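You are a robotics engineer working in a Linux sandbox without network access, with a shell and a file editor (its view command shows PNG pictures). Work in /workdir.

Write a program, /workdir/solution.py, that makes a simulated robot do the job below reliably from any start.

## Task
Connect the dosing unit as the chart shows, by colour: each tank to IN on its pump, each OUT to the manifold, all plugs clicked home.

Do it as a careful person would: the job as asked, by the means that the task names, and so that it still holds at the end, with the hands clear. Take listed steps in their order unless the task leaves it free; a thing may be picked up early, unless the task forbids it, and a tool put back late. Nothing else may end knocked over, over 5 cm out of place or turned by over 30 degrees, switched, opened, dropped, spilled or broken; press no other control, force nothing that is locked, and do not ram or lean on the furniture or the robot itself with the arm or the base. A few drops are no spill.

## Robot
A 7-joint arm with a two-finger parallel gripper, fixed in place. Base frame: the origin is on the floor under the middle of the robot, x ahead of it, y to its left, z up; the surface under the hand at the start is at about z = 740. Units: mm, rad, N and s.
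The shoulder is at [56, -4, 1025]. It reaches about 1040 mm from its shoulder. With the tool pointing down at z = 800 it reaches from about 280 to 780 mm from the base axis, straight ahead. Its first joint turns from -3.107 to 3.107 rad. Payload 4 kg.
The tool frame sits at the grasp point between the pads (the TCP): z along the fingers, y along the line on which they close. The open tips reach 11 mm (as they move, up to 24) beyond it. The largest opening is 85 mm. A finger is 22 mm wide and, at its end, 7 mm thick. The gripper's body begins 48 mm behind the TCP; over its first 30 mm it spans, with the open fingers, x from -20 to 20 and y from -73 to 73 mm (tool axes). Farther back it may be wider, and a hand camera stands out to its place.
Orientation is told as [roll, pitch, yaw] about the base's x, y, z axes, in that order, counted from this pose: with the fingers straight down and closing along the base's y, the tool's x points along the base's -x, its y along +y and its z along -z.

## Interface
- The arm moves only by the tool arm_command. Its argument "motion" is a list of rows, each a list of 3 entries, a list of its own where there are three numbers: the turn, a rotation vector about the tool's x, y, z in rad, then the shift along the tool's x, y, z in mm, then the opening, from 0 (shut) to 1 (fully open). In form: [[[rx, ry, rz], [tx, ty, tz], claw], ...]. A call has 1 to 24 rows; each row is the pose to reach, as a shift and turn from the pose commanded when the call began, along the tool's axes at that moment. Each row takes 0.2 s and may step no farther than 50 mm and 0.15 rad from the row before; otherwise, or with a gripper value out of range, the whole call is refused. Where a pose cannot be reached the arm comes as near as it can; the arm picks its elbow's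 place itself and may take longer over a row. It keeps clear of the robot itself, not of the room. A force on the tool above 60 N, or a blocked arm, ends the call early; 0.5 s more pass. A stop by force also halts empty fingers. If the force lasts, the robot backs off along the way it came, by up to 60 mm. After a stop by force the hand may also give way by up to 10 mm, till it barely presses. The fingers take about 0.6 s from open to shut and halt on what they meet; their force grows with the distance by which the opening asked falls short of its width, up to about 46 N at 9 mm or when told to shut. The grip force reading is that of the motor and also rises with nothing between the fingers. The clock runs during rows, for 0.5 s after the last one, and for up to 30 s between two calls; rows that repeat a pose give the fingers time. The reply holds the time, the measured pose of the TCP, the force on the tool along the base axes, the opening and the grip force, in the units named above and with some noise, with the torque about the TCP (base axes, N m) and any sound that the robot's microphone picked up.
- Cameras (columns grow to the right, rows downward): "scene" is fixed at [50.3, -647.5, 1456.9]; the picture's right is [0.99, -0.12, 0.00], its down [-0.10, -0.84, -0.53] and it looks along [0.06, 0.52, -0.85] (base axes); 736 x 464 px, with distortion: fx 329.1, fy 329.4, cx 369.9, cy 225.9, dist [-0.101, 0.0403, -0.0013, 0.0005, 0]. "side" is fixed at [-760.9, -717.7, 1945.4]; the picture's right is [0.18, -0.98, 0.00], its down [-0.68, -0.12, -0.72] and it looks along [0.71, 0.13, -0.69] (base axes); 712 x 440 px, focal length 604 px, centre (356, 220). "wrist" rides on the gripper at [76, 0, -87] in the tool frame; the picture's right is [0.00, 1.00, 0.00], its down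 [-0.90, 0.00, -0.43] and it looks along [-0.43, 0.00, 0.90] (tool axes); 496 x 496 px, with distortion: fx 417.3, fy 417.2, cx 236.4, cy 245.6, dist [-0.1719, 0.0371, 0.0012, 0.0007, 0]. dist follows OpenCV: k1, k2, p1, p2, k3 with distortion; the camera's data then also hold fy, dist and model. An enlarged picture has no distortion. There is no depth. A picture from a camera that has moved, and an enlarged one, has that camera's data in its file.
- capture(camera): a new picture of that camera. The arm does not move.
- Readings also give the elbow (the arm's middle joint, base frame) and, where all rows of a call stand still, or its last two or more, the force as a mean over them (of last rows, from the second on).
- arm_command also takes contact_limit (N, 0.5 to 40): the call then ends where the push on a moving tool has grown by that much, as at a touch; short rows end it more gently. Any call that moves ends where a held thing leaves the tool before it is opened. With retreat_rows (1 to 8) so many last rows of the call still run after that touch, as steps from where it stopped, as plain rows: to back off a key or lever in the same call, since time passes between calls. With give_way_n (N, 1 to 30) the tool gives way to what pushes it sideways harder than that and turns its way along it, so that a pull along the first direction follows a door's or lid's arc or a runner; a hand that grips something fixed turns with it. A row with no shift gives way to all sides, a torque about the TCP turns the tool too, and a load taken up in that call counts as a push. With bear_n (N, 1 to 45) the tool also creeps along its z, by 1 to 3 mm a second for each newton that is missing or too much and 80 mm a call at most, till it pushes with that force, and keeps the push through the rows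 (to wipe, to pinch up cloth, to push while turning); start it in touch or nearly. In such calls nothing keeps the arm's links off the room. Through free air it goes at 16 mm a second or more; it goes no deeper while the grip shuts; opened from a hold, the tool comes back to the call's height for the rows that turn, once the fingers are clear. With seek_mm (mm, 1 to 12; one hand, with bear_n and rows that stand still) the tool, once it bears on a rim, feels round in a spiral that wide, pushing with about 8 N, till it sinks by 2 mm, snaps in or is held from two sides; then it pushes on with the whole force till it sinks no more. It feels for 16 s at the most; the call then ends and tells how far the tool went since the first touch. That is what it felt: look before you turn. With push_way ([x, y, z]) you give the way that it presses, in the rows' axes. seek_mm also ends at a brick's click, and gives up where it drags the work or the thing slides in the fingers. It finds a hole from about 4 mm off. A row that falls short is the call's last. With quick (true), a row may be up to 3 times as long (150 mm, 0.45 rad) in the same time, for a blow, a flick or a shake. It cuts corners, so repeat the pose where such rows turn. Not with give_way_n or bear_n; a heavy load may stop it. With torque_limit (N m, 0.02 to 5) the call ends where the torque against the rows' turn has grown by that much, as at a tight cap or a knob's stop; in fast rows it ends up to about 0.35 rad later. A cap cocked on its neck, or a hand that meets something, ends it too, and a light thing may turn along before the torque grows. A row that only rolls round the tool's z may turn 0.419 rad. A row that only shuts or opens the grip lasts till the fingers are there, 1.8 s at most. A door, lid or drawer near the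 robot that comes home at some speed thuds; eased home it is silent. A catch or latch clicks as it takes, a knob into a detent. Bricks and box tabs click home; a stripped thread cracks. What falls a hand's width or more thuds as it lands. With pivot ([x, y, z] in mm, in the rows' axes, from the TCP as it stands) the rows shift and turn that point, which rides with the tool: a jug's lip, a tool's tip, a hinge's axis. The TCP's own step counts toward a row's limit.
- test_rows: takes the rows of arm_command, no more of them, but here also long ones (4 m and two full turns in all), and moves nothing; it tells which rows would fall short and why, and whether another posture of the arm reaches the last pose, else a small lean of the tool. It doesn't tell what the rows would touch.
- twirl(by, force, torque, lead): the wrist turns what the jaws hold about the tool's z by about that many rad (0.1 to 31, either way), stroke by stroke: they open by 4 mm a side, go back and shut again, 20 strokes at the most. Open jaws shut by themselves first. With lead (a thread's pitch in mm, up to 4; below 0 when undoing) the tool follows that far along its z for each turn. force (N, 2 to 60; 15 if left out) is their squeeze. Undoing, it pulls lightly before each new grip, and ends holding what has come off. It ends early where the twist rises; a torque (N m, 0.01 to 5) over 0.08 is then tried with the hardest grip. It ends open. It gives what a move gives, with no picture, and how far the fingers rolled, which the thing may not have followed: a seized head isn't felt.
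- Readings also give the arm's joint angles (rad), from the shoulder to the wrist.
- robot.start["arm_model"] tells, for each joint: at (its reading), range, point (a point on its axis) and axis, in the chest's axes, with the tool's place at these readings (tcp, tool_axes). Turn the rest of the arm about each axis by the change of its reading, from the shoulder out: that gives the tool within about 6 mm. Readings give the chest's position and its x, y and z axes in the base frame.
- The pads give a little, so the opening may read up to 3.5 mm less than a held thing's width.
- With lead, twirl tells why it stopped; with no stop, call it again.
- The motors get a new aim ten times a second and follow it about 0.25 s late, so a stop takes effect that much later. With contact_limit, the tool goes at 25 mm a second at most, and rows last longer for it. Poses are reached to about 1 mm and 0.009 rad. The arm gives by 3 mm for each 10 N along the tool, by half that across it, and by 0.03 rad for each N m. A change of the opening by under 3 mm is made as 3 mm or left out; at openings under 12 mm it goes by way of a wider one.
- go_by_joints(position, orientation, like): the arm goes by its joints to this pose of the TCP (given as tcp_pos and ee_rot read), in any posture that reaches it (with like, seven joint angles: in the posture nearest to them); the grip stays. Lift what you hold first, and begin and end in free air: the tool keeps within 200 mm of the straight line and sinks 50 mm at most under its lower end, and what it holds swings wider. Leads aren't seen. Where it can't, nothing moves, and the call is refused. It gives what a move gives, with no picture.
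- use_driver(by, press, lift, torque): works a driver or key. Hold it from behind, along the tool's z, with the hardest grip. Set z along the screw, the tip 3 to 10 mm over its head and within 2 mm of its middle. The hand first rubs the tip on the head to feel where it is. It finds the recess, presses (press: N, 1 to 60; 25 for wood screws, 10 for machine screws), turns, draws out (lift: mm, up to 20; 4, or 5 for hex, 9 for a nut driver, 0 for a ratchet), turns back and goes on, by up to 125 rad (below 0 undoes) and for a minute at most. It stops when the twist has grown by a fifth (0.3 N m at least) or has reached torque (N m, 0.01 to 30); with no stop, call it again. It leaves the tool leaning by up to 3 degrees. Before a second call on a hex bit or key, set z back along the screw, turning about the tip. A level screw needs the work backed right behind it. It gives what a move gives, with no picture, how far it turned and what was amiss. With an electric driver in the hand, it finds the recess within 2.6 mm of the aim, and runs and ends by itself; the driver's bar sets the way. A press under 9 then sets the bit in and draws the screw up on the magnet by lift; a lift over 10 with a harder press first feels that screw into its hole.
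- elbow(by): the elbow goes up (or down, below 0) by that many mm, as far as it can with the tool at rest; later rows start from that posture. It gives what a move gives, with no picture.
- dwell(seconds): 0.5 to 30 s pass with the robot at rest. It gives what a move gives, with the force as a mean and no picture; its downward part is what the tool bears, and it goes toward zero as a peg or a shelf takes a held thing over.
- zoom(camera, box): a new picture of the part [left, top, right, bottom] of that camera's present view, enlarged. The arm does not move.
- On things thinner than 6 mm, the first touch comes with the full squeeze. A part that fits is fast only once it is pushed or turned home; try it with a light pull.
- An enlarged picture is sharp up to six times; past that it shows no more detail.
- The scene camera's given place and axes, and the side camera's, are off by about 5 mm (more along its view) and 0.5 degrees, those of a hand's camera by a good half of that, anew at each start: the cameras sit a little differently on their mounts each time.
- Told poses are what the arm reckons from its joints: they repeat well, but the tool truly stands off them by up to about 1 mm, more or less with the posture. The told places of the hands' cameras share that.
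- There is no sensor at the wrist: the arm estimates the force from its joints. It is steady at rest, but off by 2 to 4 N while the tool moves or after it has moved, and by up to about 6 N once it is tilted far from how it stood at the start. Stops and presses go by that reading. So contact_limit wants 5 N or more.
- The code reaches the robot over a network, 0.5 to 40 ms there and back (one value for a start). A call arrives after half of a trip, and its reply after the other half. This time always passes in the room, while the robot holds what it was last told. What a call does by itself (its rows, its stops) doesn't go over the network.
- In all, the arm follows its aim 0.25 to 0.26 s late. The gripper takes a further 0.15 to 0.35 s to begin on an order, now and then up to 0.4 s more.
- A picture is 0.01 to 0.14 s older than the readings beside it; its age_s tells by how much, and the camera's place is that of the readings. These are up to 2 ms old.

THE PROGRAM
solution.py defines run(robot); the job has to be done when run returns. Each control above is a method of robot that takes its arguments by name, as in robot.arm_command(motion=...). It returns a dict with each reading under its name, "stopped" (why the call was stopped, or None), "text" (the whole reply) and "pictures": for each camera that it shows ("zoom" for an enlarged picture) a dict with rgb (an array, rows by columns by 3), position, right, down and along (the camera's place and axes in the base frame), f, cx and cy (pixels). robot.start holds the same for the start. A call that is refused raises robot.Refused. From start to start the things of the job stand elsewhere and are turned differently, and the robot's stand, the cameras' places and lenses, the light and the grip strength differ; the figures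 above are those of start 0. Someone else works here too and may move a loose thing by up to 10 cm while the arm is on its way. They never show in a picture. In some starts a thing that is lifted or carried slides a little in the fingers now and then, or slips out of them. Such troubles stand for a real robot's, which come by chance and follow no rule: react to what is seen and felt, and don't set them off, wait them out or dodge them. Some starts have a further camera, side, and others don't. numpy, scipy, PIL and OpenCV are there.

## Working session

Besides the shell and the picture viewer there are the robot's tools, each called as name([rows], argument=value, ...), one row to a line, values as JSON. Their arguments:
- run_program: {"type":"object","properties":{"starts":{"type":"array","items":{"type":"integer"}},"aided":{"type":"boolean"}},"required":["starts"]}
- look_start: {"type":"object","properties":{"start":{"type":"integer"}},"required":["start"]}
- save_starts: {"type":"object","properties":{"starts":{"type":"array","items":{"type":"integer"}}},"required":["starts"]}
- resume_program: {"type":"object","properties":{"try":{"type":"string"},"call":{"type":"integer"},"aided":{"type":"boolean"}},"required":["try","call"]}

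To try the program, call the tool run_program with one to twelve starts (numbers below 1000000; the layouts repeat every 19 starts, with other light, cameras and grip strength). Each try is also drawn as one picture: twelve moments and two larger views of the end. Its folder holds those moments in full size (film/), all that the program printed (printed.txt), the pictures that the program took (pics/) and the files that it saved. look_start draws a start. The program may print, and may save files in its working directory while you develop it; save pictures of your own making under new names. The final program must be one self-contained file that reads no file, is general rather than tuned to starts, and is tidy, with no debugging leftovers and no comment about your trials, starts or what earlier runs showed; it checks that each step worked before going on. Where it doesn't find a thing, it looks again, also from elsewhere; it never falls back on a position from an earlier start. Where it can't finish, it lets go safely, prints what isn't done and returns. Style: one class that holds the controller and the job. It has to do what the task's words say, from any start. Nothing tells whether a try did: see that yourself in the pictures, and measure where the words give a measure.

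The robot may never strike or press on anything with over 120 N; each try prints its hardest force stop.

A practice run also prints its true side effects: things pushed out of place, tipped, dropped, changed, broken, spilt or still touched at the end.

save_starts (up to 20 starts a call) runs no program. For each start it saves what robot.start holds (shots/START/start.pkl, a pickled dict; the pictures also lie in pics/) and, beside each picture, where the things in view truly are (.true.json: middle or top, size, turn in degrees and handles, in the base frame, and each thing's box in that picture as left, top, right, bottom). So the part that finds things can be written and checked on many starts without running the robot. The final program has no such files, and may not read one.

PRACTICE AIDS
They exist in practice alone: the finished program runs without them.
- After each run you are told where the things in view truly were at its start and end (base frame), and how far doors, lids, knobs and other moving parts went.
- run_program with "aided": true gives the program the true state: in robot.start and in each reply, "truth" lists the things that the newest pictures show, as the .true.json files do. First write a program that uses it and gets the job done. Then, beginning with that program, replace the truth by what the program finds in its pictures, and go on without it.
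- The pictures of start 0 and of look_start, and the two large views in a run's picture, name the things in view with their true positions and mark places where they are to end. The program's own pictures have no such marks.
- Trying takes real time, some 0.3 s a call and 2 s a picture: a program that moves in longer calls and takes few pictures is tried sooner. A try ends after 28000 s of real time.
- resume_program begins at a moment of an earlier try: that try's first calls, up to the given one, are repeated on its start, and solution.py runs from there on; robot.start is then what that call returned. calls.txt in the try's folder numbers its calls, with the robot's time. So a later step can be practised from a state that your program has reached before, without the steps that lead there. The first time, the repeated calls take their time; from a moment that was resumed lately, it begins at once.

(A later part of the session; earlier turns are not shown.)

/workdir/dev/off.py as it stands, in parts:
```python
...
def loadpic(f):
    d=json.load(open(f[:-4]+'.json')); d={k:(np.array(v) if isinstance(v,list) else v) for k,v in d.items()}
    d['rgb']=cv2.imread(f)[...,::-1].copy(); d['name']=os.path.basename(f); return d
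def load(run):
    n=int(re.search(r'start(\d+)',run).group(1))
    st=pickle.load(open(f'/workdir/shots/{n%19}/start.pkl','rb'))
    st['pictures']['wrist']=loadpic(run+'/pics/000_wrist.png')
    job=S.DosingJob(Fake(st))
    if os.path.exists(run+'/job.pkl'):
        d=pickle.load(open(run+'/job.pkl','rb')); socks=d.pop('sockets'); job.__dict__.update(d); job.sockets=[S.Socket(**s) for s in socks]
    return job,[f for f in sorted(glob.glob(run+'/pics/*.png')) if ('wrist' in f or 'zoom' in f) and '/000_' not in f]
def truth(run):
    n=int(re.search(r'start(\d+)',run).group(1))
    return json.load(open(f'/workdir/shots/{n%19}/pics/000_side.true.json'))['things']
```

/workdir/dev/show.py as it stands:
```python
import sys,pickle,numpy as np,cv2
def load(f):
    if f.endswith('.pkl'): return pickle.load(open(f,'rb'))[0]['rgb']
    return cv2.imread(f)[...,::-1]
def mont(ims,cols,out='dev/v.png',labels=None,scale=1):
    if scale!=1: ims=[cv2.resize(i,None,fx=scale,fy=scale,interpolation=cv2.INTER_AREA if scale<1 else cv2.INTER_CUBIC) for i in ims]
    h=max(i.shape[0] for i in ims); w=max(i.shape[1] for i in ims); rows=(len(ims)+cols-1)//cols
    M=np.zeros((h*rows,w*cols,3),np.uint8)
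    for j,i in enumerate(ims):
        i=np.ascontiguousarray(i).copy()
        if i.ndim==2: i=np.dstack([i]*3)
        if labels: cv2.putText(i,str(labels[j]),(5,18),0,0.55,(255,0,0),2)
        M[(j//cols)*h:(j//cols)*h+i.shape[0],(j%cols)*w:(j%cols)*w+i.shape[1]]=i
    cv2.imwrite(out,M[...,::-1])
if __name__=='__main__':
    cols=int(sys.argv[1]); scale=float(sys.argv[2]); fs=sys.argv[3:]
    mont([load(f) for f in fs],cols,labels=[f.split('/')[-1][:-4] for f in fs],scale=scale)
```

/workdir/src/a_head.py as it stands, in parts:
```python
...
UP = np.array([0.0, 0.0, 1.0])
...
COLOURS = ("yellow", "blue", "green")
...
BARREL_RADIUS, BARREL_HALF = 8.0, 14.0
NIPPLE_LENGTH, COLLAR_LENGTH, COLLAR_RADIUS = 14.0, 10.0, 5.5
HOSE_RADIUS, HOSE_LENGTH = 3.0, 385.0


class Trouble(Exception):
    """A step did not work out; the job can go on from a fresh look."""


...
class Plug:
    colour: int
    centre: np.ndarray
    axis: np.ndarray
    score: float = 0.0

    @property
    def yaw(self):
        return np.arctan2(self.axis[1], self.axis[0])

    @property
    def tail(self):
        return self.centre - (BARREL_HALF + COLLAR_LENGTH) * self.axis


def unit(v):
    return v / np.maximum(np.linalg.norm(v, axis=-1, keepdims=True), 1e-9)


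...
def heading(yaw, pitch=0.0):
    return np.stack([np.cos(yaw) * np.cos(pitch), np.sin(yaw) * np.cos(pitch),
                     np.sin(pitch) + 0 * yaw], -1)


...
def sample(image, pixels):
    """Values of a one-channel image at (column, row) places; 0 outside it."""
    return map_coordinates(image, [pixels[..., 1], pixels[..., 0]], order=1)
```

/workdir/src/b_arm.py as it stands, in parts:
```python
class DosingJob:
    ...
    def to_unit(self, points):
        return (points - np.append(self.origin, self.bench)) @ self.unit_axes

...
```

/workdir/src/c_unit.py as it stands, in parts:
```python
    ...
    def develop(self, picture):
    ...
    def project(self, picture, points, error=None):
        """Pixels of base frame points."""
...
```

```bash
cd /workdir && cat src/c_unit.py && cat src/z_run.py && cat dev/off.py && cat dev/build.sh && ls runs dev; nproc
```

```text
    # ------------------------------------------------------------------ pictures

    def read_camera(self):
        """Takes the camera's mounting and its white balance from the first picture."""
        picture = self.state["pictures"]["wrist"]
        place, axes = self.pose()
        self.mount = axes.T @ (picture["position"] - place)
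        self.gaze = axes.T @ picture["along"]
        pixels = picture["rgb"].reshape(-1, 3).astype(np.float32)
        pale = pixels[(pixels.min(1) > 0.72 * pixels.max(1)) & (pixels.max(1) > 130)]
        white = np.median(pale, axis=0) if len(pale) > 2000 else np.ones(3, np.float32)
        self.white_gain = white.mean() / white / 255

    def look(self, box=None):
        """A wrist picture, or an enlarged part, with a map of how strong each hose colour is."""
        if box is None:
            picture = dict(self.robot.capture(camera="wrist")["pictures"]["wrist"])
        else:
            picture = dict(self.robot.zoom(camera="wrist", box=box)["pictures"]["zoom"])
        return self.develop(picture)

    def develop(self, picture):
        balanced = (picture["rgb"] * self.white_gain).astype(np.float32)
        hue, saturation, value = cv2.split(cv2.cvtColor(balanced, cv2.COLOR_RGB2HSV))
        off = np.abs((hue - HUES[:, None, None] + 180) % 360 - 180)
        picture["tint"] = (np.clip((HUE_WIDTHS[:, None, None] - off) / 6, 0, 1)
                           * np.clip(saturation / SATURATIONS[:, None, None], 0, 1)
                           * np.clip((value - 0.08) / 0.07, 0, 1)).astype(np.float32)
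        return picture

    def camera(self, picture, error=None):
        """Place and axes (right, down, along) of a picture's camera, with its error undone."""
        error = self.camera_error if error is None else error
        axes = np.column_stack([picture["right"], picture["down"], picture["along"]])
        return picture["position"] + axes @ error[:3], axes @ cv2.Rodrigues(error[3:])[0]

    def project(self, picture, points, error=None):
        """Pixels of base frame points."""
        place, axes = self.camera(picture, error)
        local = (points - place) @ axes
        depth = np.maximum(local[..., 2], 1.0)
        x, y = np.clip(local[..., 0] / depth, -2, 2), np.clip(local[..., 1] / depth, -2, 2)
        k1, k2, p1, p2, k3 = picture.get("dist", np.zeros(5))
        r2 = x * x + y * y
        gain = 1 + r2 * (k1 + r2 * (k2 + r2 * k3))
        x, y = (x * gain + 2 * p1 * x * y + p2 * (r2 + 2 * x * x),
                y * gain + p1 * (r2 + 2 * y * y) + 2 * p2 * x * y)
        return np.stack([picture["cx"] + picture["f"] * x,
                         picture["cy"] + picture.get("fy", picture["f"]) * y], -1)

    def unproject(self, picture, pixel, height):
        """The point at a height that a pixel shows."""
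        matrix = np.array([[picture["f"], 0, picture["cx"]],
                           [0, picture.get("fy", picture["f"]), picture["cy"]], [0, 0, 1]])
        flat = cv2.undistortPoints(np.array([[pixel]], float), matrix,
                                   np.array(picture.get("dist", np.zeros(5)), float))[0, 0]
        place, axes = self.camera(picture)
        ray = axes @ np.append(flat, 1.0)
        return place + ray * (height - place[2]) / min(ray[2], -1e-3)

    def look_at(self, target, views):
        """Goes to the best view of a point that can be reached safely, and takes a picture.

        A view is (drawback, yaw, slope of the line of sight from straight down, its length, how
        far the point lies above the picture's middle as an angle).
        """
        shape = self.hand_points(self.opening)
        gaze = np.arctan2(-self.gaze[0], self.gaze[2])
        options = []
        for drawback, yaw, slope, distance, high in views:
            axes = hand_axes(yaw, slope + high - gaze)
            place = target - distance * heading(yaw, slope - np.pi / 2) - axes @ self.mount
            joints, cost = self.postures(place, axes)
            cost = drawback + 0.5 * cost + 0.25 * np.abs(joints - self.joints()).sum(1)
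            points = shape @ axes.T + place
            if (np.isfinite(cost).any() and points[:, 2].min() > self.bench + 80
                    and self.clearance(points) > 30):
                options.append((cost.min(), place, axes, joints[cost.argmin()]))
        trouble = Trouble("found no place to look from")
        for _, place, axes, joints in sorted(options, key=lambda option: option[0])[:3]:
            try:
                self.travel(place, axes, joints)
            except Trouble as failure:
                trouble = failure
                continue
            self.settle()
            return self.look()
        raise trouble

    # ------------------------------------------------------------------ finding the sockets

    def find_rings(self, picture):
        """Rough places of the coloured socket rings in a picture, as (colour, point)."""
        rings = []
        for colour, tint in enumerate(picture["tint"]):
            for level in (0.35, 0.5, 0.65):
                contours, nesting = cv2.findContours((tint > level).astype(np.uint8),
                                                     cv2.RETR_CCOMP, cv2.CHAIN_APPROX_NONE)
                for hole, links in zip(contours, nesting[0] if contours else ()):
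                    rim = contours[links[3]]
                    if links[3] < 0 or len(hole) < 8 or len(rim) < 20:
                        continue
                    pixel, sizes, _ = cv2.fitEllipse(rim)
                    point = self.unproject(picture, pixel, self.bench + SOCKET_HEIGHT)
                    size = max(sizes) * ((point - picture["position"]) @ picture["along"]) / picture["f"]
                    if (0.12 < cv2.contourArea(hole) / cv2.contourArea(rim) < 0.65
                            and 17 < size < 33
                            and np.linalg.norm(hole.mean((0, 1)) - pixel) < 0.12 * max(sizes)
                            and not any(c == colour and np.linalg.norm(p - point) < 10
                                        for c, p in rings)):
                        rings.append((colour, point))
        return rings

    @staticmethod
    def row_of(rings):
        """The longest straight row among the sighted rings: its rings, middle and direction."""
        points = np.array([point[:2] for _, point in rings]).reshape(-1, 2)
        best = np.zeros(len(points), bool)
        for i, start in enumerate(points):
            for end in points[:i]:
                if np.linalg.norm(end - start) > 40:
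                    near = np.abs((points - start) @ (unit(end - start)[::-1] * [1, -1])) < 14
                    best = near if near.sum() > best.sum() else best
        if best.sum() < 3:
            return [], None, None
        middle = points[best].mean(0)
        direction = np.linalg.svd(points[best] - middle)[2][0]
        direction *= np.sign(direction @ [middle[1], -middle[0]])
        row = []
        for colour, point in sorted((ring for ring, near in zip(rings, best) if near),
                                    key=lambda ring: ring[1][:2] @ direction):
            if row and row[-1][0] == colour and np.linalg.norm(row[-1][1][-1] - point) < 20:
                row[-1][1].append(point)
            else:
                row.append((colour, [point]))
        return [(colour, np.mean(seen, axis=0)) for colour, seen in row], middle, direction

    def find_sockets(self):
        """Looks around until the row of twelve sockets is seen, and names them."""
        rings, pictures = [], []
        place = self.pose()[0]
        focus = np.arctan2(place[1], place[0])
        for radius, slope, distance, offset in ((600, 0.6, 430, 0), (640, 0.75, 450, 12),
                                                (540, 0.55, 400, 6)):
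            bearings = list(np.radians(np.arange(-120, 121, 24) + offset))
            while bearings:
                bearing = min(bearings, key=lambda b: abs(b - focus))
                bearings.remove(bearing)
                target = radius * heading(bearing) + (self.bench + SOCKET_HEIGHT) * UP
                try:
                    picture = self.look_at(target, [(abs(side), bearing + side, slope, distance, 0.05)
                                                    for side in (0, -0.3, 0.3)])
                except Trouble:
                    continue
                pictures.append(picture)
                rings += self.find_rings(picture)
                row, middle, direction = self.row_of(rings)
                if all(sum(c == colour for c, _ in row) == len(ROLES) for colour in range(3)):
                    self.name_sockets(row, direction)
                    return pictures
                if row:
                    focus = np.arctan2(middle[1], middle[0])
                    if abs(bearing - focus) > 1.1:
                        break
        raise Trouble("the twelve sockets were not found")

    def name_sockets(self, row, direction):
        """Each colour's rings run tank, IN, OUT, manifold; the tanks stand farther apart."""
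        gaps = [np.linalg.norm(row[a][1] - row[b][1]) for a, b in ((0, 2), (-1, -3))]
        roles = ROLES if gaps[0] > gaps[1] else ROLES[::-1]
        for colour in range(3):
            places = [point for c, point in row if c == colour]
            self.sockets += [Socket(colour, role, place) for role, place in zip(roles, places)]
        self.set_unit_frame(direction)

    def set_unit_frame(self, direction):
        places = np.array([socket.place for socket in self.sockets])
        middle = places.mean(0)
        along = np.linalg.svd(places[:, :2] - middle[:2])[2][0]
        along = np.append(along * np.sign(along @ direction), 0.0)
        self.unit_axes = np.column_stack([along, np.cross(along, UP), UP])
        self.origin = (middle + along * ((places - middle) @ along).min())[:2]
        self.bench = middle[2] - SOCKET_HEIGHT
        self.inward = -self.unit_axes[:, 1]
        self.facing = np.arctan2(self.inward[1], self.inward[0])

    def ring_pixel(self, picture, socket):
        """The exact pixel of a socket's middle, or None where its ring is not seen whole."""
        angles = np.arange(32) * np.pi / 16
        spokes = np.outer(np.cos(angles), self.unit_axes[:, 0]) + np.outer(np.sin(angles), UP)
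        tint, centre = picture["tint"][socket.colour], socket.place
        inner, outer = RING_RADII

        def strength(centres, radius):
            return sample(tint, self.project(picture, centres[..., None, :] + radius * spokes))

        steps = np.arange(-9.0, 9.1, 1.0)
        grid = centre + (steps[:, None, None] * self.unit_axes[:, 0]
                         + 1.5 * steps[:, None] * UP).reshape(-1, 3)
        match = (2 * strength(grid, (inner + outer) / 2) - strength(grid, inner - 2.5)
                 - strength(grid, outer + 2.5)).mean(1)
        centre = grid[match.argmax()]
        band = strength(centre, (inner + outer) / 2)
        if match.max() < 0.6 or band.min() < 0.5 * np.median(band):
            return None
        radii = np.arange(inner - 2.5, outer + 2.6, 0.25)
        for _ in range(3):
            profile = np.array([strength(centre, radius) for radius in radii])
            if profile.max(0).min() < 0.3:
                return None
            profile = np.clip(profile / profile.max(0) - 0.3, 0, 0.4)
            middle = radii @ profile / profile.sum(0)
            centre = centre + 2 * (middle @ spokes) / len(spokes)
        return self.project(picture, centre)

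    def calibrate(self, pictures):
        """Views the sockets from several sides; solves their places and the camera's error."""
        length = max(self.to_unit(socket.place)[0] for socket in self.sockets)
        stations = [(0.08, 0.7, 0.75), (0.3, 0.7, 1.0), (0.55, 0.7, 0.75),
                    (0.45, -0.7, 0.75), (0.7, -0.7, 1.0), (0.92, -0.7, 0.75)]
        if self.to_unit(self.pose()[0])[0] > length / 2:
            stations.reverse()
        for share, side, slope in stations:
            views = [(2 * (1 - part) + abs(steep - slope) + distance / 200,
                      self.facing + part * side, steep, distance, high)
                     for part in (1, 0.6, 0.2) for steep in (0.6, 0.75, 1.0)
                     for distance in (210, 260) for high in (0.05, 0.3)]
            try:
                pictures.append(self.look_at(self.from_unit(share * length, 0, SOCKET_HEIGHT), views))
            except Trouble:
                continue
        self.adjust(pictures)

    def adjust(self, pictures):
        for _ in range(2):
            seen = []
            for picture in pictures:
                pixels = {i: self.ring_pixel(picture, s) for i, s in enumerate(self.sockets)}
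                pixels = {i: pixel for i, pixel in pixels.items() if pixel is not None}
                if pixels:
                    seen.append((picture, list(pixels), np.array(list(pixels.values()))))
            guess = np.array([socket.place for socket in self.sockets])
            spread = np.array([2.0, 2.0, 3.0, 0.005, 0.005, 0.005])

            def misfit(values):
                error, places = values[:6] * spread, guess + values[6:42].reshape(-1, 3)
                slips = values[42:].reshape(-1, 3)
                local = self.to_unit(places)
                trend = np.polyval(np.polyfit(local[:, 0], local[:, 1], 1), local[:, 0])
                return np.concatenate(
                    [values[:6], values[6:42] / 30, slips.ravel() / 0.4,
                     (local[:, 2] - local[:, 2].mean()) / 0.5, (local[:, 1] - trend) / 0.7]
                    + [(self.project(picture, places[which] + slip, error) - pixels).ravel() / 0.3
                       for (picture, which, pixels), slip in zip(seen, slips)])

            fit = least_squares(misfit, np.zeros(42 + 3 * len(seen)), loss="soft_l1", f_scale=2.0,
                                max_nfev=12)
            self.camera_error = fit.x[:6] * spread
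            for socket, place in zip(self.sockets, guess + fit.x[6:42].reshape(-1, 3)):
                socket.place = place
            self.set_unit_frame(self.unit_axes[:2, 0])
        self.fit = fit, seen


def run(robot):
    job = DosingJob(robot)
    np.set_printoptions(precision=2, suppress=True, linewidth=170)
    pics = job.find_sockets(); n=len(pics)
    job.calibrate(pics)
    fit, seen = job.fit
    k=42+3*len(seen)+24
    print('scan',n,'t',job.state['clock'],'obs',[len(s[1]) for s in seen],'rms px',0.3*np.sqrt(np.mean(fit.fun[k:]**2)),'slip',fit.x[42:].std())
    print('err',job.camera_error*[1,1,1,1000,1000,1000],'bench',job.bench,'facing',np.degrees(job.facing),'dist',job.origin@job.inward[:2])
    print(np.array([job.to_unit(s.place) for s in job.sockets]).T[0])
    for s in (70,390,710):
        job.look_at(job.from_unit(s,150,0),[(abs(y)*2+sl*2+abs(d-450)/50,job.facing+y,sl,d,0.18) for y in (0,-.25,.25) for sl in (0.05,0.15,0.25,0.35,0.45) for d in (450,400)])
    import pickle
    pickle.dump({k:v for k,v in job.__dict__.items() if k not in('robot','fit','sockets')}|{'sockets':[vars(s) for s in job.sockets]},open('job.pkl','wb'))
import sys,json,glob,pickle,os,re; sys.path.insert(0,'/workdir/dev'); sys.path.insert(0,'/workdir')
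import numpy as np, cv2
from show import mont
import solution as S
np.set_printoptions(precision=2, suppress=True, linewidth=170)
class Fake:
    def __init__(s,start): s.start=start
def loadpic(f):
    d=json.load(open(f[:-4]+'.json')); d={k:(np.array(v) if isinstance(v,list) else v) for k,v in d.items()}
    d['rgb']=cv2.imread(f)[...,::-1].copy(); d['name']=os.path.basename(f); return d
def load(run):
    n=int(re.search(r'start(\d+)',run).group(1))
    st=pickle.load(open(f'/workdir/shots/{n%19}/start.pkl','rb'))
    st['pictures']['wrist']=loadpic(run+'/pics/000_wrist.png')
    job=S.DosingJob(Fake(st))
    if os.path.exists(run+'/job.pkl'):
        d=pickle.load(open(run+'/job.pkl','rb')); socks=d.pop('sockets'); job.__dict__.update(d); job.sockets=[S.Socket(**s) for s in socks]
    return job,[f for f in sorted(glob.glob(run+'/pics/*.png')) if ('wrist' in f or 'zoom' in f) and '/000_' not in f]
def truth(run):
    n=int(re.search(r'start(\d+)',run).group(1))
    return json.load(open(f'/workdir/shots/{n%19}/pics/000_side.true.json'))['things']
cd /workdir; cat src/[a-y]_*.py src/z_run.py > solution.py; python3 -m py_compile solution.py; wc -l solution.py
dev:
base.py
build.sh
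col.py
core0.py
head.py
kin.py
lay.png
lay.py
m_scene_0.png
m_scene_12.png
m_scene_18.png
m_scene_6.png
m_side_0.png
m_side_12.png
m_side_18.png
m_side_6.png
m_wrist_0.png
m_wrist_12.png
m_wrist_18.png
m_wrist_6.png
meas.py
mont.py
off.py
pole.py
show.py
t1.py
v.png

runs:
002_start1
003_start1
004_start19
004_start21
005_start20
006_start20
007_start19
008_start21
008_start26
008_start31
008_start32
008_start34
008_start36
2
```

```bash
cd /workdir && ls runs/008_start21/pics | tail -8 && python3 dev/show.py 3 1.0 $(ls runs/008_start21/pics/*wrist.png | tail -3) $(ls runs/008_start26/pics/*wrist.png | tail -3) && cat dev/show.py
```

```text
048_wrist.json
048_wrist.png
054_wrist.json
054_wrist.png
058_wrist.json
058_wrist.png
062_wrist.json
062_wrist.png
import sys,pickle,numpy as np,cv2
def load(f):
    if f.endswith('.pkl'): return pickle.load(open(f,'rb'))[0]['rgb']
    return cv2.imread(f)[...,::-1]
def mont(ims,cols,out='dev/v.png',labels=None,scale=1):
    if scale!=1: ims=[cv2.resize(i,None,fx=scale,fy=scale,interpolation=cv2.INTER_AREA if scale<1 else cv2.INTER_CUBIC) for i in ims]
    h=max(i.shape[0] for i in ims); w=max(i.shape[1] for i in ims); rows=(len(ims)+cols-1)//cols
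    M=np.zeros((h*rows,w*cols,3),np.uint8)
    for j,i in enumerate(ims):
        i=np.ascontiguousarray(i).copy()
        if i.ndim==2: i=np.dstack([i]*3)
        if labels: cv2.putText(i,str(labels[j]),(5,18),0,0.55,(255,0,0),2)
        M[(j//cols)*h:(j//cols)*h+i.shape[0],(j%cols)*w:(j%cols)*w+i.shape[1]]=i
    cv2.imwrite(out,M[...,::-1])
if __name__=='__main__':
    cols=int(sys.argv[1]); scale=float(sys.argv[2]); fs=sys.argv[3:]
    mont([load(f) for f in fs],cols,labels=[f.split('/')[-1][:-4] for f in fs],scale=scale)
```

View /workdir/dev/v.png

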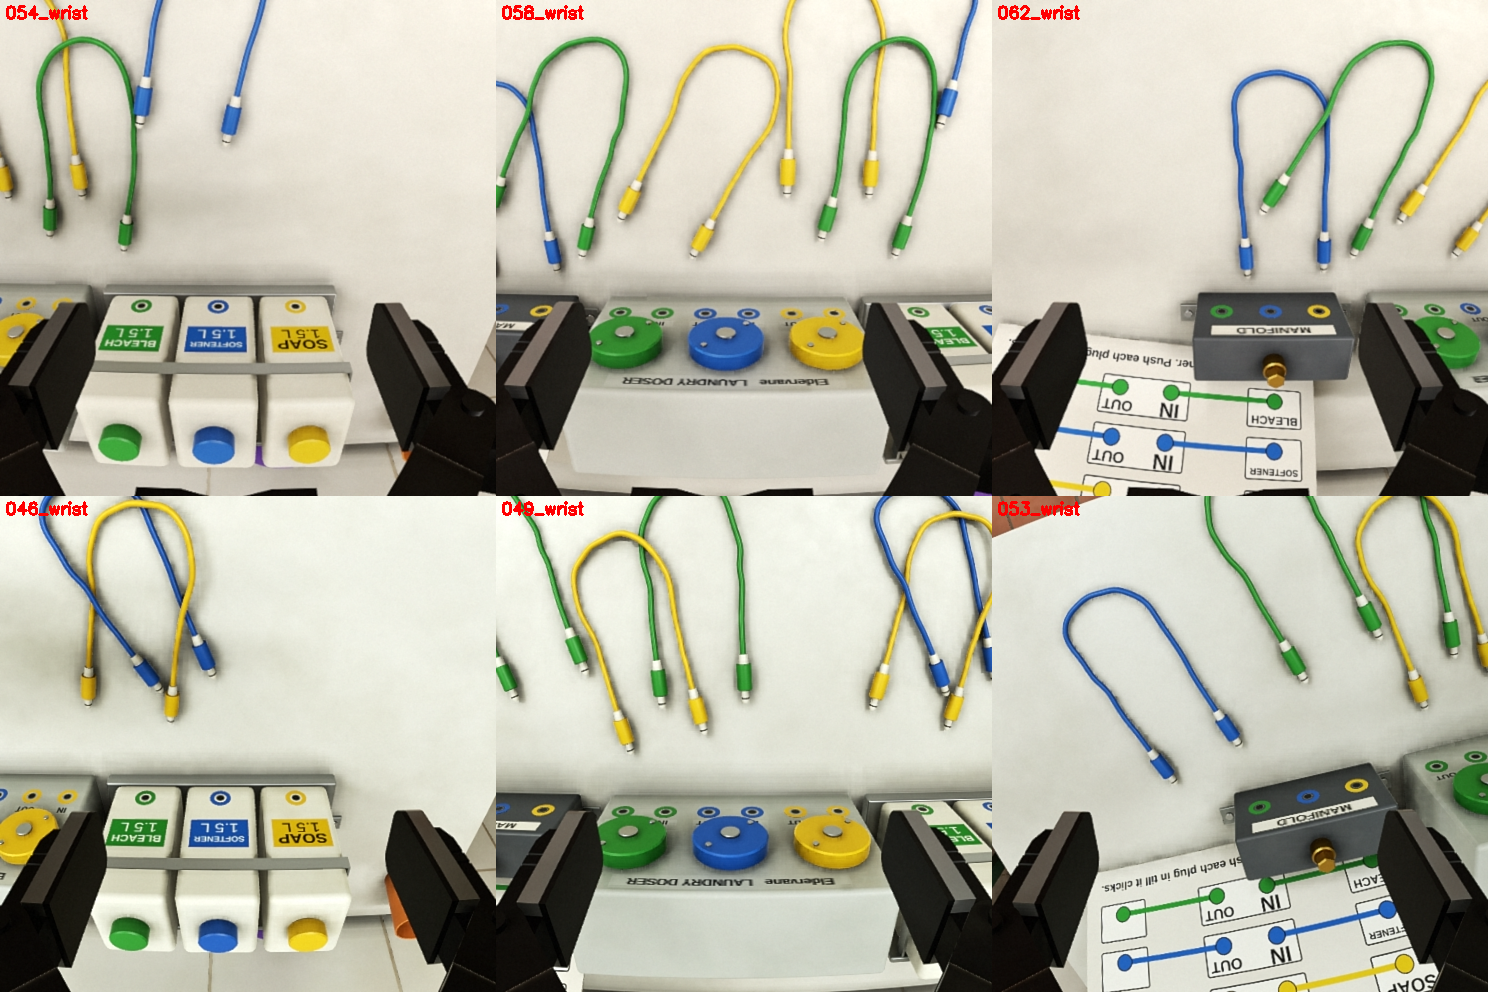

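```bash
cd /workdir && python3 - <<'E'
import re
s=open('src/a_head.py').read()
s=s.replace('''    axis: np.ndarray
    score: float = 0.0
''','''    axis: np.ndarray
    score: float = 0.0
    hose: np.ndarray = None
    covered: float = 0.0
    mate: object = None
''')
s=s.replace('''HOSE_RADIUS, HOSE_LENGTH = 3.0, 385.0
''','''HOSE_RADIUS, HOSE_LENGTH = 3.0, 385.0
TRACE_STEP = 5.0

# The map of the bench, in unit coordinates: its corner, its size in cells, and a cell's width.
MAP_CORNER, MAP_SHAPE, MAP_CELL = np.array([-300.0, 0.0]), (250, 660), 2.0
''')
open('src/a_head.py','w').write(s)
s=open('src/c_unit.py').read()
s=s.replace('''.astype(np.float32)
        return picture

    def camera''','''.astype(np.float32)
        picture["any"] = picture["tint"].max(0)
        return picture

    def camera''')
s=s.replace("        self.fit = fit, seen\n","")
open('src/c_unit.py','w').write(s)
E
cat > src/d_see.py <<'E'
    # ------------------------------------------------------------------ finding plugs and hoses

    def shows(self, picture, points):
        """Whether the points lie in a picture that was taken with open fingers, clear of them."""
        height, width = picture["any"].shape
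        column, row = np.moveaxis(self.project(picture, points), -1, 0)
        beside = (np.abs(column - picture["cx"]) > 0.28 * picture["f"]) & (row > picture["cy"] + 0.1 * picture["f"])
        return (column > 2) & (column < width - 3) & (row > 2) & (row < height - 15) & ~beside

    def map_points(self):
        rows, columns = np.indices(MAP_SHAPE)
        local = np.dstack([np.dstack([columns, rows]) * MAP_CELL + MAP_CORNER,
                           np.full(MAP_SHAPE, BARREL_RADIUS)])
        return local @ self.unit_axes.T + np.append(self.origin, self.bench)

    def outline_match(self, picture, colour, centres, axes, margin):
        """How well barrels of these poses match a picture: colour inside their outline, none
        outside. Where a hose of another colour is in the way, a point counts half."""
        sight = unit(centres - self.camera(picture)[0])
        side = unit(np.cross(axes, sight))
        ahead = np.cross(sight, side)
        slant = (axes * sight).sum(1)[:, None, None]
        upward = np.cross(side, axes)
        upward *= np.sign((upward * ahead).sum(1) + 1e-9)[:, None]
        centres, axes, side, ahead, upward = (v[:, None] for v in (centres, axes, side, ahead, upward))
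        lengths = np.linspace(-0.8, 0.8, 6)[:, None] * BARREL_HALF
        across = np.array([-0.85, -0.75, -0.45, 0.0, 0.45, 0.75, 0.85])[:, None]
        edges, normals, weights = [], [], []
        for sign in (-1, 1):
            edges.append(centres + lengths * axes + sign * BARREL_RADIUS * side)
            normals.append(sign * side + 0 * lengths)
            weights.append(np.ones((len(centres), len(lengths))))
            bulge = np.sqrt(1 - across ** 2)
            edges.append(centres + sign * BARREL_HALF * axes
                         + BARREL_RADIUS * (across * side + sign * bulge * upward))
            normals.append(unit(np.abs(slant) * across * side + sign * bulge * ahead))
            hidden = (sign * slant[:, 0] < -0.25) & (np.abs(across.T) < 0.7)
            weights.append(np.where(hidden, 0.0, 0.8))
        edges, normals, weights = (np.concatenate(v, 1) for v in (edges, normals, weights))
        inside = self.project(picture, edges - margin * normals)
        outside = self.project(picture, edges + margin * normals)
        own = sample(picture["tint"][colour], inside)
        step = own - sample(picture["tint"][colour], outside) + 0.4 * (sample(picture["any"], inside) - own)
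        return (step * weights).sum(1) / weights.sum(1)

    @staticmethod
    def maximise(score, start, spread, rounds=9, count=160):
        """Random search that narrows in on the best values; score gets the values and the round's
        progress. Gives the best values and their score."""
        random = np.random.default_rng(0)
        middle, shape = np.array(start, float), np.diag(np.square(spread, dtype=float))
        for progress in np.linspace(0, 1, rounds):
            trials = np.vstack([middle, random.multivariate_normal(middle, shape, count)])
            best = trials[np.argsort(-score(trials, progress))[:count // 8]]
            shape = 0.7 * (best - middle).T @ (best - middle) / len(best) + 0.15 * shape
            middle = best.mean(0)
        return middle, score(middle[None], 1.0)[0]

    def fit_plug(self, plug, pictures, reach=3.0):
        """The plug's pose that best fits the pictures. From one picture it is taken to lie flat;
        two also give its height and pitch."""
        free = float(len(pictures) > 1)

        def score(values, progress):
            axes = heading(values[:, 3], values[:, 4])
            match = [self.outline_match(p, plug.colour, values[:, :3], axes, 2.4 - 1.2 * progress)
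                     for p in pictures]
            return np.mean(match, axis=0) - 0.3 * values[:, 4] ** 2

        values, match = self.maximise(score, [*plug.centre, plug.yaw, 0.0],
                                      [reach, reach, 4 * free, 0.15, 0.1 * free])
        return Plug(plug.colour, values[:3], heading(values[3], values[4]), match,
                    plug.hose, plug.covered, plug.mate)

    def find_plugs(self, picture):
        """The loose plugs that a picture from above shows whole."""
        points = self.map_points()
        pixels = self.project(picture, points).astype(np.float32)
        seated = np.array([self.project(picture, s.place - BARREL_HALF * self.inward)
                           for s in self.sockets if s.filled]).reshape(-1, 2)
        shifts = np.array([(x, y, 0) for x in range(-8, 9, 2) for y in range(-8, 9, 2)], float)
        yaws = np.tile(np.arange(18) * np.pi / 18, len(shifts))
        shifts = np.repeat(shifts, 18, axis=0)
        plugs = []
        for colour, tint in enumerate(picture["tint"]):
            thick = cv2.GaussianBlur(cv2.remap(tint, pixels, None, cv2.INTER_LINEAR), (0, 0), 5 / MAP_CELL)
            peaks = (thick > 0.5) & (thick == cv2.dilate(thick, np.ones((7, 7))))
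            for spot in points[peaks & self.shows(picture, points)]:
                match = self.outline_match(picture, colour, spot + shifts, heading(yaws), 2.2)
                if match.max() < 0.4:
                    continue
                best = match.argmax()
                plug = self.fit_plug(Plug(colour, spot + shifts[best], heading(yaws[best])), [picture], 1.5)
                ends = plug.centre + np.outer([-1, 1], plug.axis) * (BARREL_HALF + COLLAR_LENGTH + 10)
                apart = np.linalg.norm(seated - self.project(picture, plug.centre), axis=1)
                if (plug.score > 0.42 and self.shows(picture, ends).all() and (apart > 12).all()
                        and self.to_unit(plug.centre)[1] > 4):
                    plugs.append(self.point_forward(picture, plug))
        plugs.sort(key=lambda plug: -plug.score)
        return [plug for i, plug in enumerate(plugs)
                if all(np.linalg.norm(plug.centre - other.centre) > 13 or other.colour != plug.colour
                       for other in plugs[:i])]

    def point_forward(self, picture, plug):
        """Turns a found barrel so that its hose is behind it."""
        other = Plug(plug.colour, plug.centre, -plug.axis, plug.score)
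        return max(plug, other, key=lambda p: self.trace(picture, p.colour, p.tail, -p.axis, 10)[-1][2].max())

    def trace(self, picture, colour, start, way, steps):
        """Beam search along a hose. For each step it gives the places, headings and scores of the
        best tracks, and for each track the one of the step before that it goes on from."""
        turns = np.linspace(-0.32, 0.32, 11)
        places = start + np.outer([-2, 0, 2], np.cross(UP, way))
        yaws, scores, bends = np.full(3, np.arctan2(way[1], way[0])), np.zeros(3), np.zeros(3)
        layers = [(places, yaws, scores, None)]
        for _ in range(steps):
            parents = np.repeat(np.arange(len(yaws)), len(turns))
            change = np.tile(turns, len(yaws))
            yaws = yaws[parents] + change
            places = places[parents] + TRACE_STEP * heading(yaws)
            probes = places[:, None] + heading(yaws + np.pi / 2)[:, None] * [[-1.6], [0], [1.6]]
            pixels = self.project(picture, probes)
            own = np.minimum(sample(picture["tint"][colour], pixels).mean(1), 0.85)
            other = np.maximum(sample(picture["any"], pixels).mean(1) - own - 0.15, 0)
            gain = np.where(self.shows(picture, places), 2.4 * own + 1.9 * other - 1.05, -0.1)
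            scores = scores[parents] + gain - 3 * change ** 2 - 4 * (change - bends[parents]) ** 2
            order = np.argsort(-scores)[:1500]
            cells = np.round(np.column_stack([places[order, :2] / 2.5, yaws[order] / 0.13]))
            keep = order[np.sort(np.unique(cells @ [1e8, 1e4, 1], return_index=True)[1])[:220]]
            places, yaws, scores, bends = places[keep], yaws[keep], scores[keep], change[keep]
            layers.append((places, yaws, scores, parents[keep]))
        return layers
E
cat > src/z_run.py <<'E'


def run(robot):
    pass
E
sh dev/build.sh
cat > dev/t2.py <<'E'
from off import *
import time
ims=[]
for run in sys.argv[1:]:
    job,fs=load(run); tr=[t for t in truth(run) if 'plug' in t['name']]
    for f in fs[-3:]:
        p=job.develop(loadpic(f)); t0=time.time(); plugs=job.find_plugs(p); t1=time.time()-t0
        im=p['rgb'].copy()
        for pl in plugs:
            a,b=job.project(p,np.array([pl.centre,pl.centre+30*pl.axis]))
            cv2.arrowedLine(im,tuple(np.int32(a)),tuple(np.int32(b)),(255,0,0),1); cv2.putText(im,'%.2f'%pl.score,tuple(np.int32(b)),0,0.4,(200,0,200),1)
            L=job.trace(p,pl.colour,pl.tail,-pl.axis,100)
            sc=[l[2].max() for l in L]; n=int(np.argmax(sc)); i=L[n][2].argmax(); pts=[]
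            for k in range(n,-1,-1):
                pts.append(L[k][0][i]); 
                if k: i=L[k][3][i]
            cv2.polylines(im,[np.int32(job.project(p,np.array(pts))*16)],False,(0,0,0),1,cv2.LINE_AA,4)
            d=min(tr,key=lambda t:np.linalg.norm(np.array(t.get('middle',t.get('top')))[:2]-pl.centre[:2])); e=np.array(d.get('middle',d.get('top')))+2*pl.axis-pl.centre
            print(S.COLOURS[pl.colour][0],'%.2f'%pl.score,job.to_unit(pl.centre)[:2].round(),'len',n*5,'%.2f'%(sc[n]/max(n,1)),e.round(1) if np.linalg.norm(e)<20 else '')
        print(run,'t %.1f'%t1); ims.append(im)
mont(ims,3)
E
python3 -c "
import json; print(json.load(open('shots/2/pics/000_side.true.json'))['things'][5:8])"; python3 dev/t2.py runs/008_start21 runs/008_start26
```

```text
818 solution.py
[{'name': 'yellow hose plug', 'centre': [318.0, 408.0, 748.0], 'size': [16.0, 16.0, 52.0], 'yaw': -45.0, 'tilt': 90, 'foot_top_z': [740.0, 756.0], 'box': [296, 244, 316, 257]}, {'name': 'green hose', 'centre': [199.0, 442.0, 746.0], 'corners': [[166.0, 375.0, 748.0], [301.0, 463.0, 748.0], [253.0, 540.0, 748.0], [126.0, 419.0, 748.0]], 'top_z': 750.0, 'box': [223, 208, 304, 256]}, {'name': 'green hose plug', 'centre': [273.0, 553.0, 748.0], 'size': [16.0, 16.0, 52.0], 'yaw': -58.0, 'tilt': 90, 'foot_top_z': [740.0, 756.0], 'box': [290, 201, 311, 211]}]Traceback (most recent call last):
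  File "/workdir/dev/t2.py", line 18, in <module>
    d=min(tr,key=lambda t:np.linalg.norm(np.array(t.get('middle',t.get('top')))[:2]-pl.centre[:2])); e=np.array(d.get('middle',d.get('top')))+2*pl.axis-pl.centre
  File "/workdir/dev/t2.py", line 18, in <lambda>
    d=min(tr,key=lambda t:np.linalg.norm(np.array(t.get('middle',t.get('top')))[:2]-pl.centre[:2])); e=np.array(d.get('middle',d.get('top')))+2*pl.axis-pl.centre
                                         ~~~~~~~~~~~~~~~~~~~~~~~~~~~~~~~~~~~~~~^^^^
IndexError: too many indices for array: array is 0-dimensional, but 1 were indexed
```

```bash
cd /workdir && sed -i "s/t.get('middle',t.get('top'))/t['centre']/; s/d.get('middle',d.get('top'))/d['centre']/" dev/t2.py && python3 dev/t2.py runs/008_start21 runs/008_start26
```

```text
b 0.67 [162. 226.] len 70 0.97 [ 3.1  1.9 -0. ]
b 0.61 [ 74. 206.] len 90 0.98 [ 4.1  2.8 -0. ]
g 0.57 [285.  99.] len 450 0.85 [ 4.4  2.6 -0. ]
g 0.54 [197.  79.] len 450 0.84 [ 4.4  3.1 -0. ]
y 0.51 [241. 148.] len 155 0.88 [ 3.2  2.9 -0. ]
y 0.51 [327. 149.] len 0 0.00 [ 3.6 -2.1 -0. ]
runs/008_start21 t 0.3
b 0.68 [162. 227.] len 85 0.93 [ 3.8  2.6 -0. ]
b 0.61 [598.  59.] len 180 0.90 
y 0.55 [241. 149.] len 150 0.80 [ 3.3  3.2 -0. ]
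y 0.53 [331. 149.] len 350 0.79 [ 3.5  2.7 -0. ]
g 0.53 [555.  77.] len 440 0.76 [ 4.5  2.6 -0. ]
g 0.51 [197.  78.] len 445 0.76 [ 3.5  2.7 -0. ]
y 0.51 [501. 118.] len 440 0.85 [ 4.8  0.8 -0. ]
y 0.51 [422.  75.] len 440 0.86 [ 4.1  1.6 -0. ]
g 0.50 [285.  98.] len 445 0.76 [ 3.4  2.1 -0. ]
runs/008_start21 t 0.5
b 0.60 [598.  60.] len 445 0.89 
b 0.58 [687.  52.] len 445 0.88 
y 0.51 [502. 118.] len 125 0.91 [ 4.4  1.2 -0. ]
g 0.50 [658. 127.] len 445 0.71 [4.3 1.5 1. ]
g 0.50 [555.  76.] len 440 0.72 [ 4.3  2.3 -0. ]
y 0.49 [423.  75.] len 15 0.84 [ 3.9  2.  -0. ]
runs/008_start21 t 0.3
b 0.72 [105. 167.] len 500 0.58 [ 3.4  5.2 -1.5]
b 0.72 [166. 148.] len 175 0.96 [ 1.5  4.8 -0.5]
y 0.52 [143. 110.] len 445 0.91 [ 4.9  3.7 -0.5]
y 0.48 [233. 133.] len 440 0.90 [ 5.2  2.8 -1.5]
runs/008_start26 t 0.3
g 0.72 [557. 170.] len 145 0.86 [ 3.   2.9 -1.5]
b 0.69 [165. 147.] len 175 0.95 [ 2.4  3.3 -0.5]
g 0.68 [470. 133.] len 165 0.80 [ 4.1  2.  -1.5]
g 0.66 [379. 139.] len 155 0.85 [ 4.   2.3 -1.5]
y 0.55 [233. 131.] len 450 0.70 [ 4.   1.6 -1.5]
y 0.54 [142. 108.] len 445 0.70 [ 4.3  1.7 -0.5]
y 0.53 [429. 103.] len 440 0.93 [ 3.2  2.8 -1.5]
y 0.52 [512.  79.] len 440 0.92 [ 3.6  2.1 -1.5]
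runs/008_start26 t 0.5
g 0.72 [470. 134.] len 115 0.97 [ 4.   2.3 -1.5]
g 0.71 [557. 170.] len 105 0.95 [ 2.7  3.  -1.5]
b 0.69 [728.  86.] len 445 0.91 
g 0.68 [643. 143.] len 155 0.92 [ 2.8  3.3 -1.5]
b 0.68 [814.  58.] len 445 0.90 
y 0.52 [513.  80.] len 440 0.83 [ 3.3  2.7 -1.5]
runs/008_start26 t 0.4
```

View /workdir/dev/v.png

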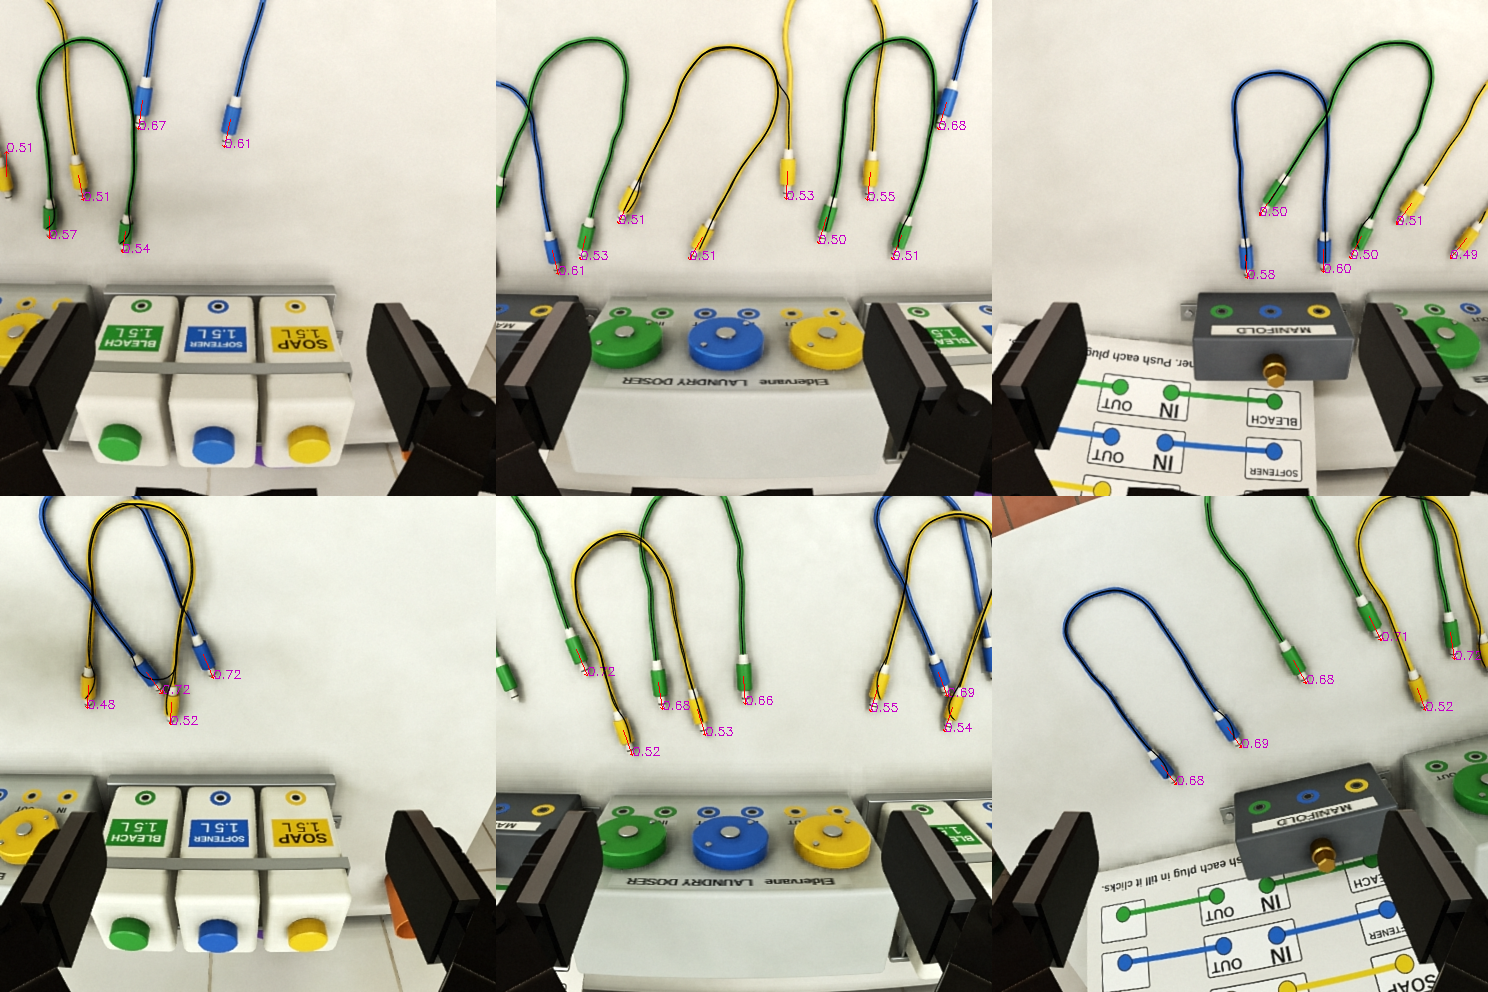

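```bash
cd /workdir
ls runs/005_start20/pics/*.png | tr '\n' ' '; grep -n "12" dev/core0.py | head; python3 dev/show.py 4 0.75 $(ls runs/005_start20/pics/*zoom.png | head -8)
```

```text
runs/005_start20/pics/000_scene.png runs/005_start20/pics/000_side.png runs/005_start20/pics/000_wrist.png runs/005_start20/pics/005_wrist.png runs/005_start20/pics/013_zoom.png runs/005_start20/pics/035_zoom.png runs/005_start20/pics/038_wrist.png runs/005_start20/pics/041_wrist.png runs/005_start20/pics/046_wrist.png runs/005_start20/pics/054_zoom.png runs/005_start20/pics/059_zoom.png runs/005_start20/pics/062_wrist.png runs/005_start20/pics/065_wrist.png 30:    cost[(m.min(1)<.12)|(abs(q[:,5])<.2)|(d>L1+L2-10)]=np.inf
```

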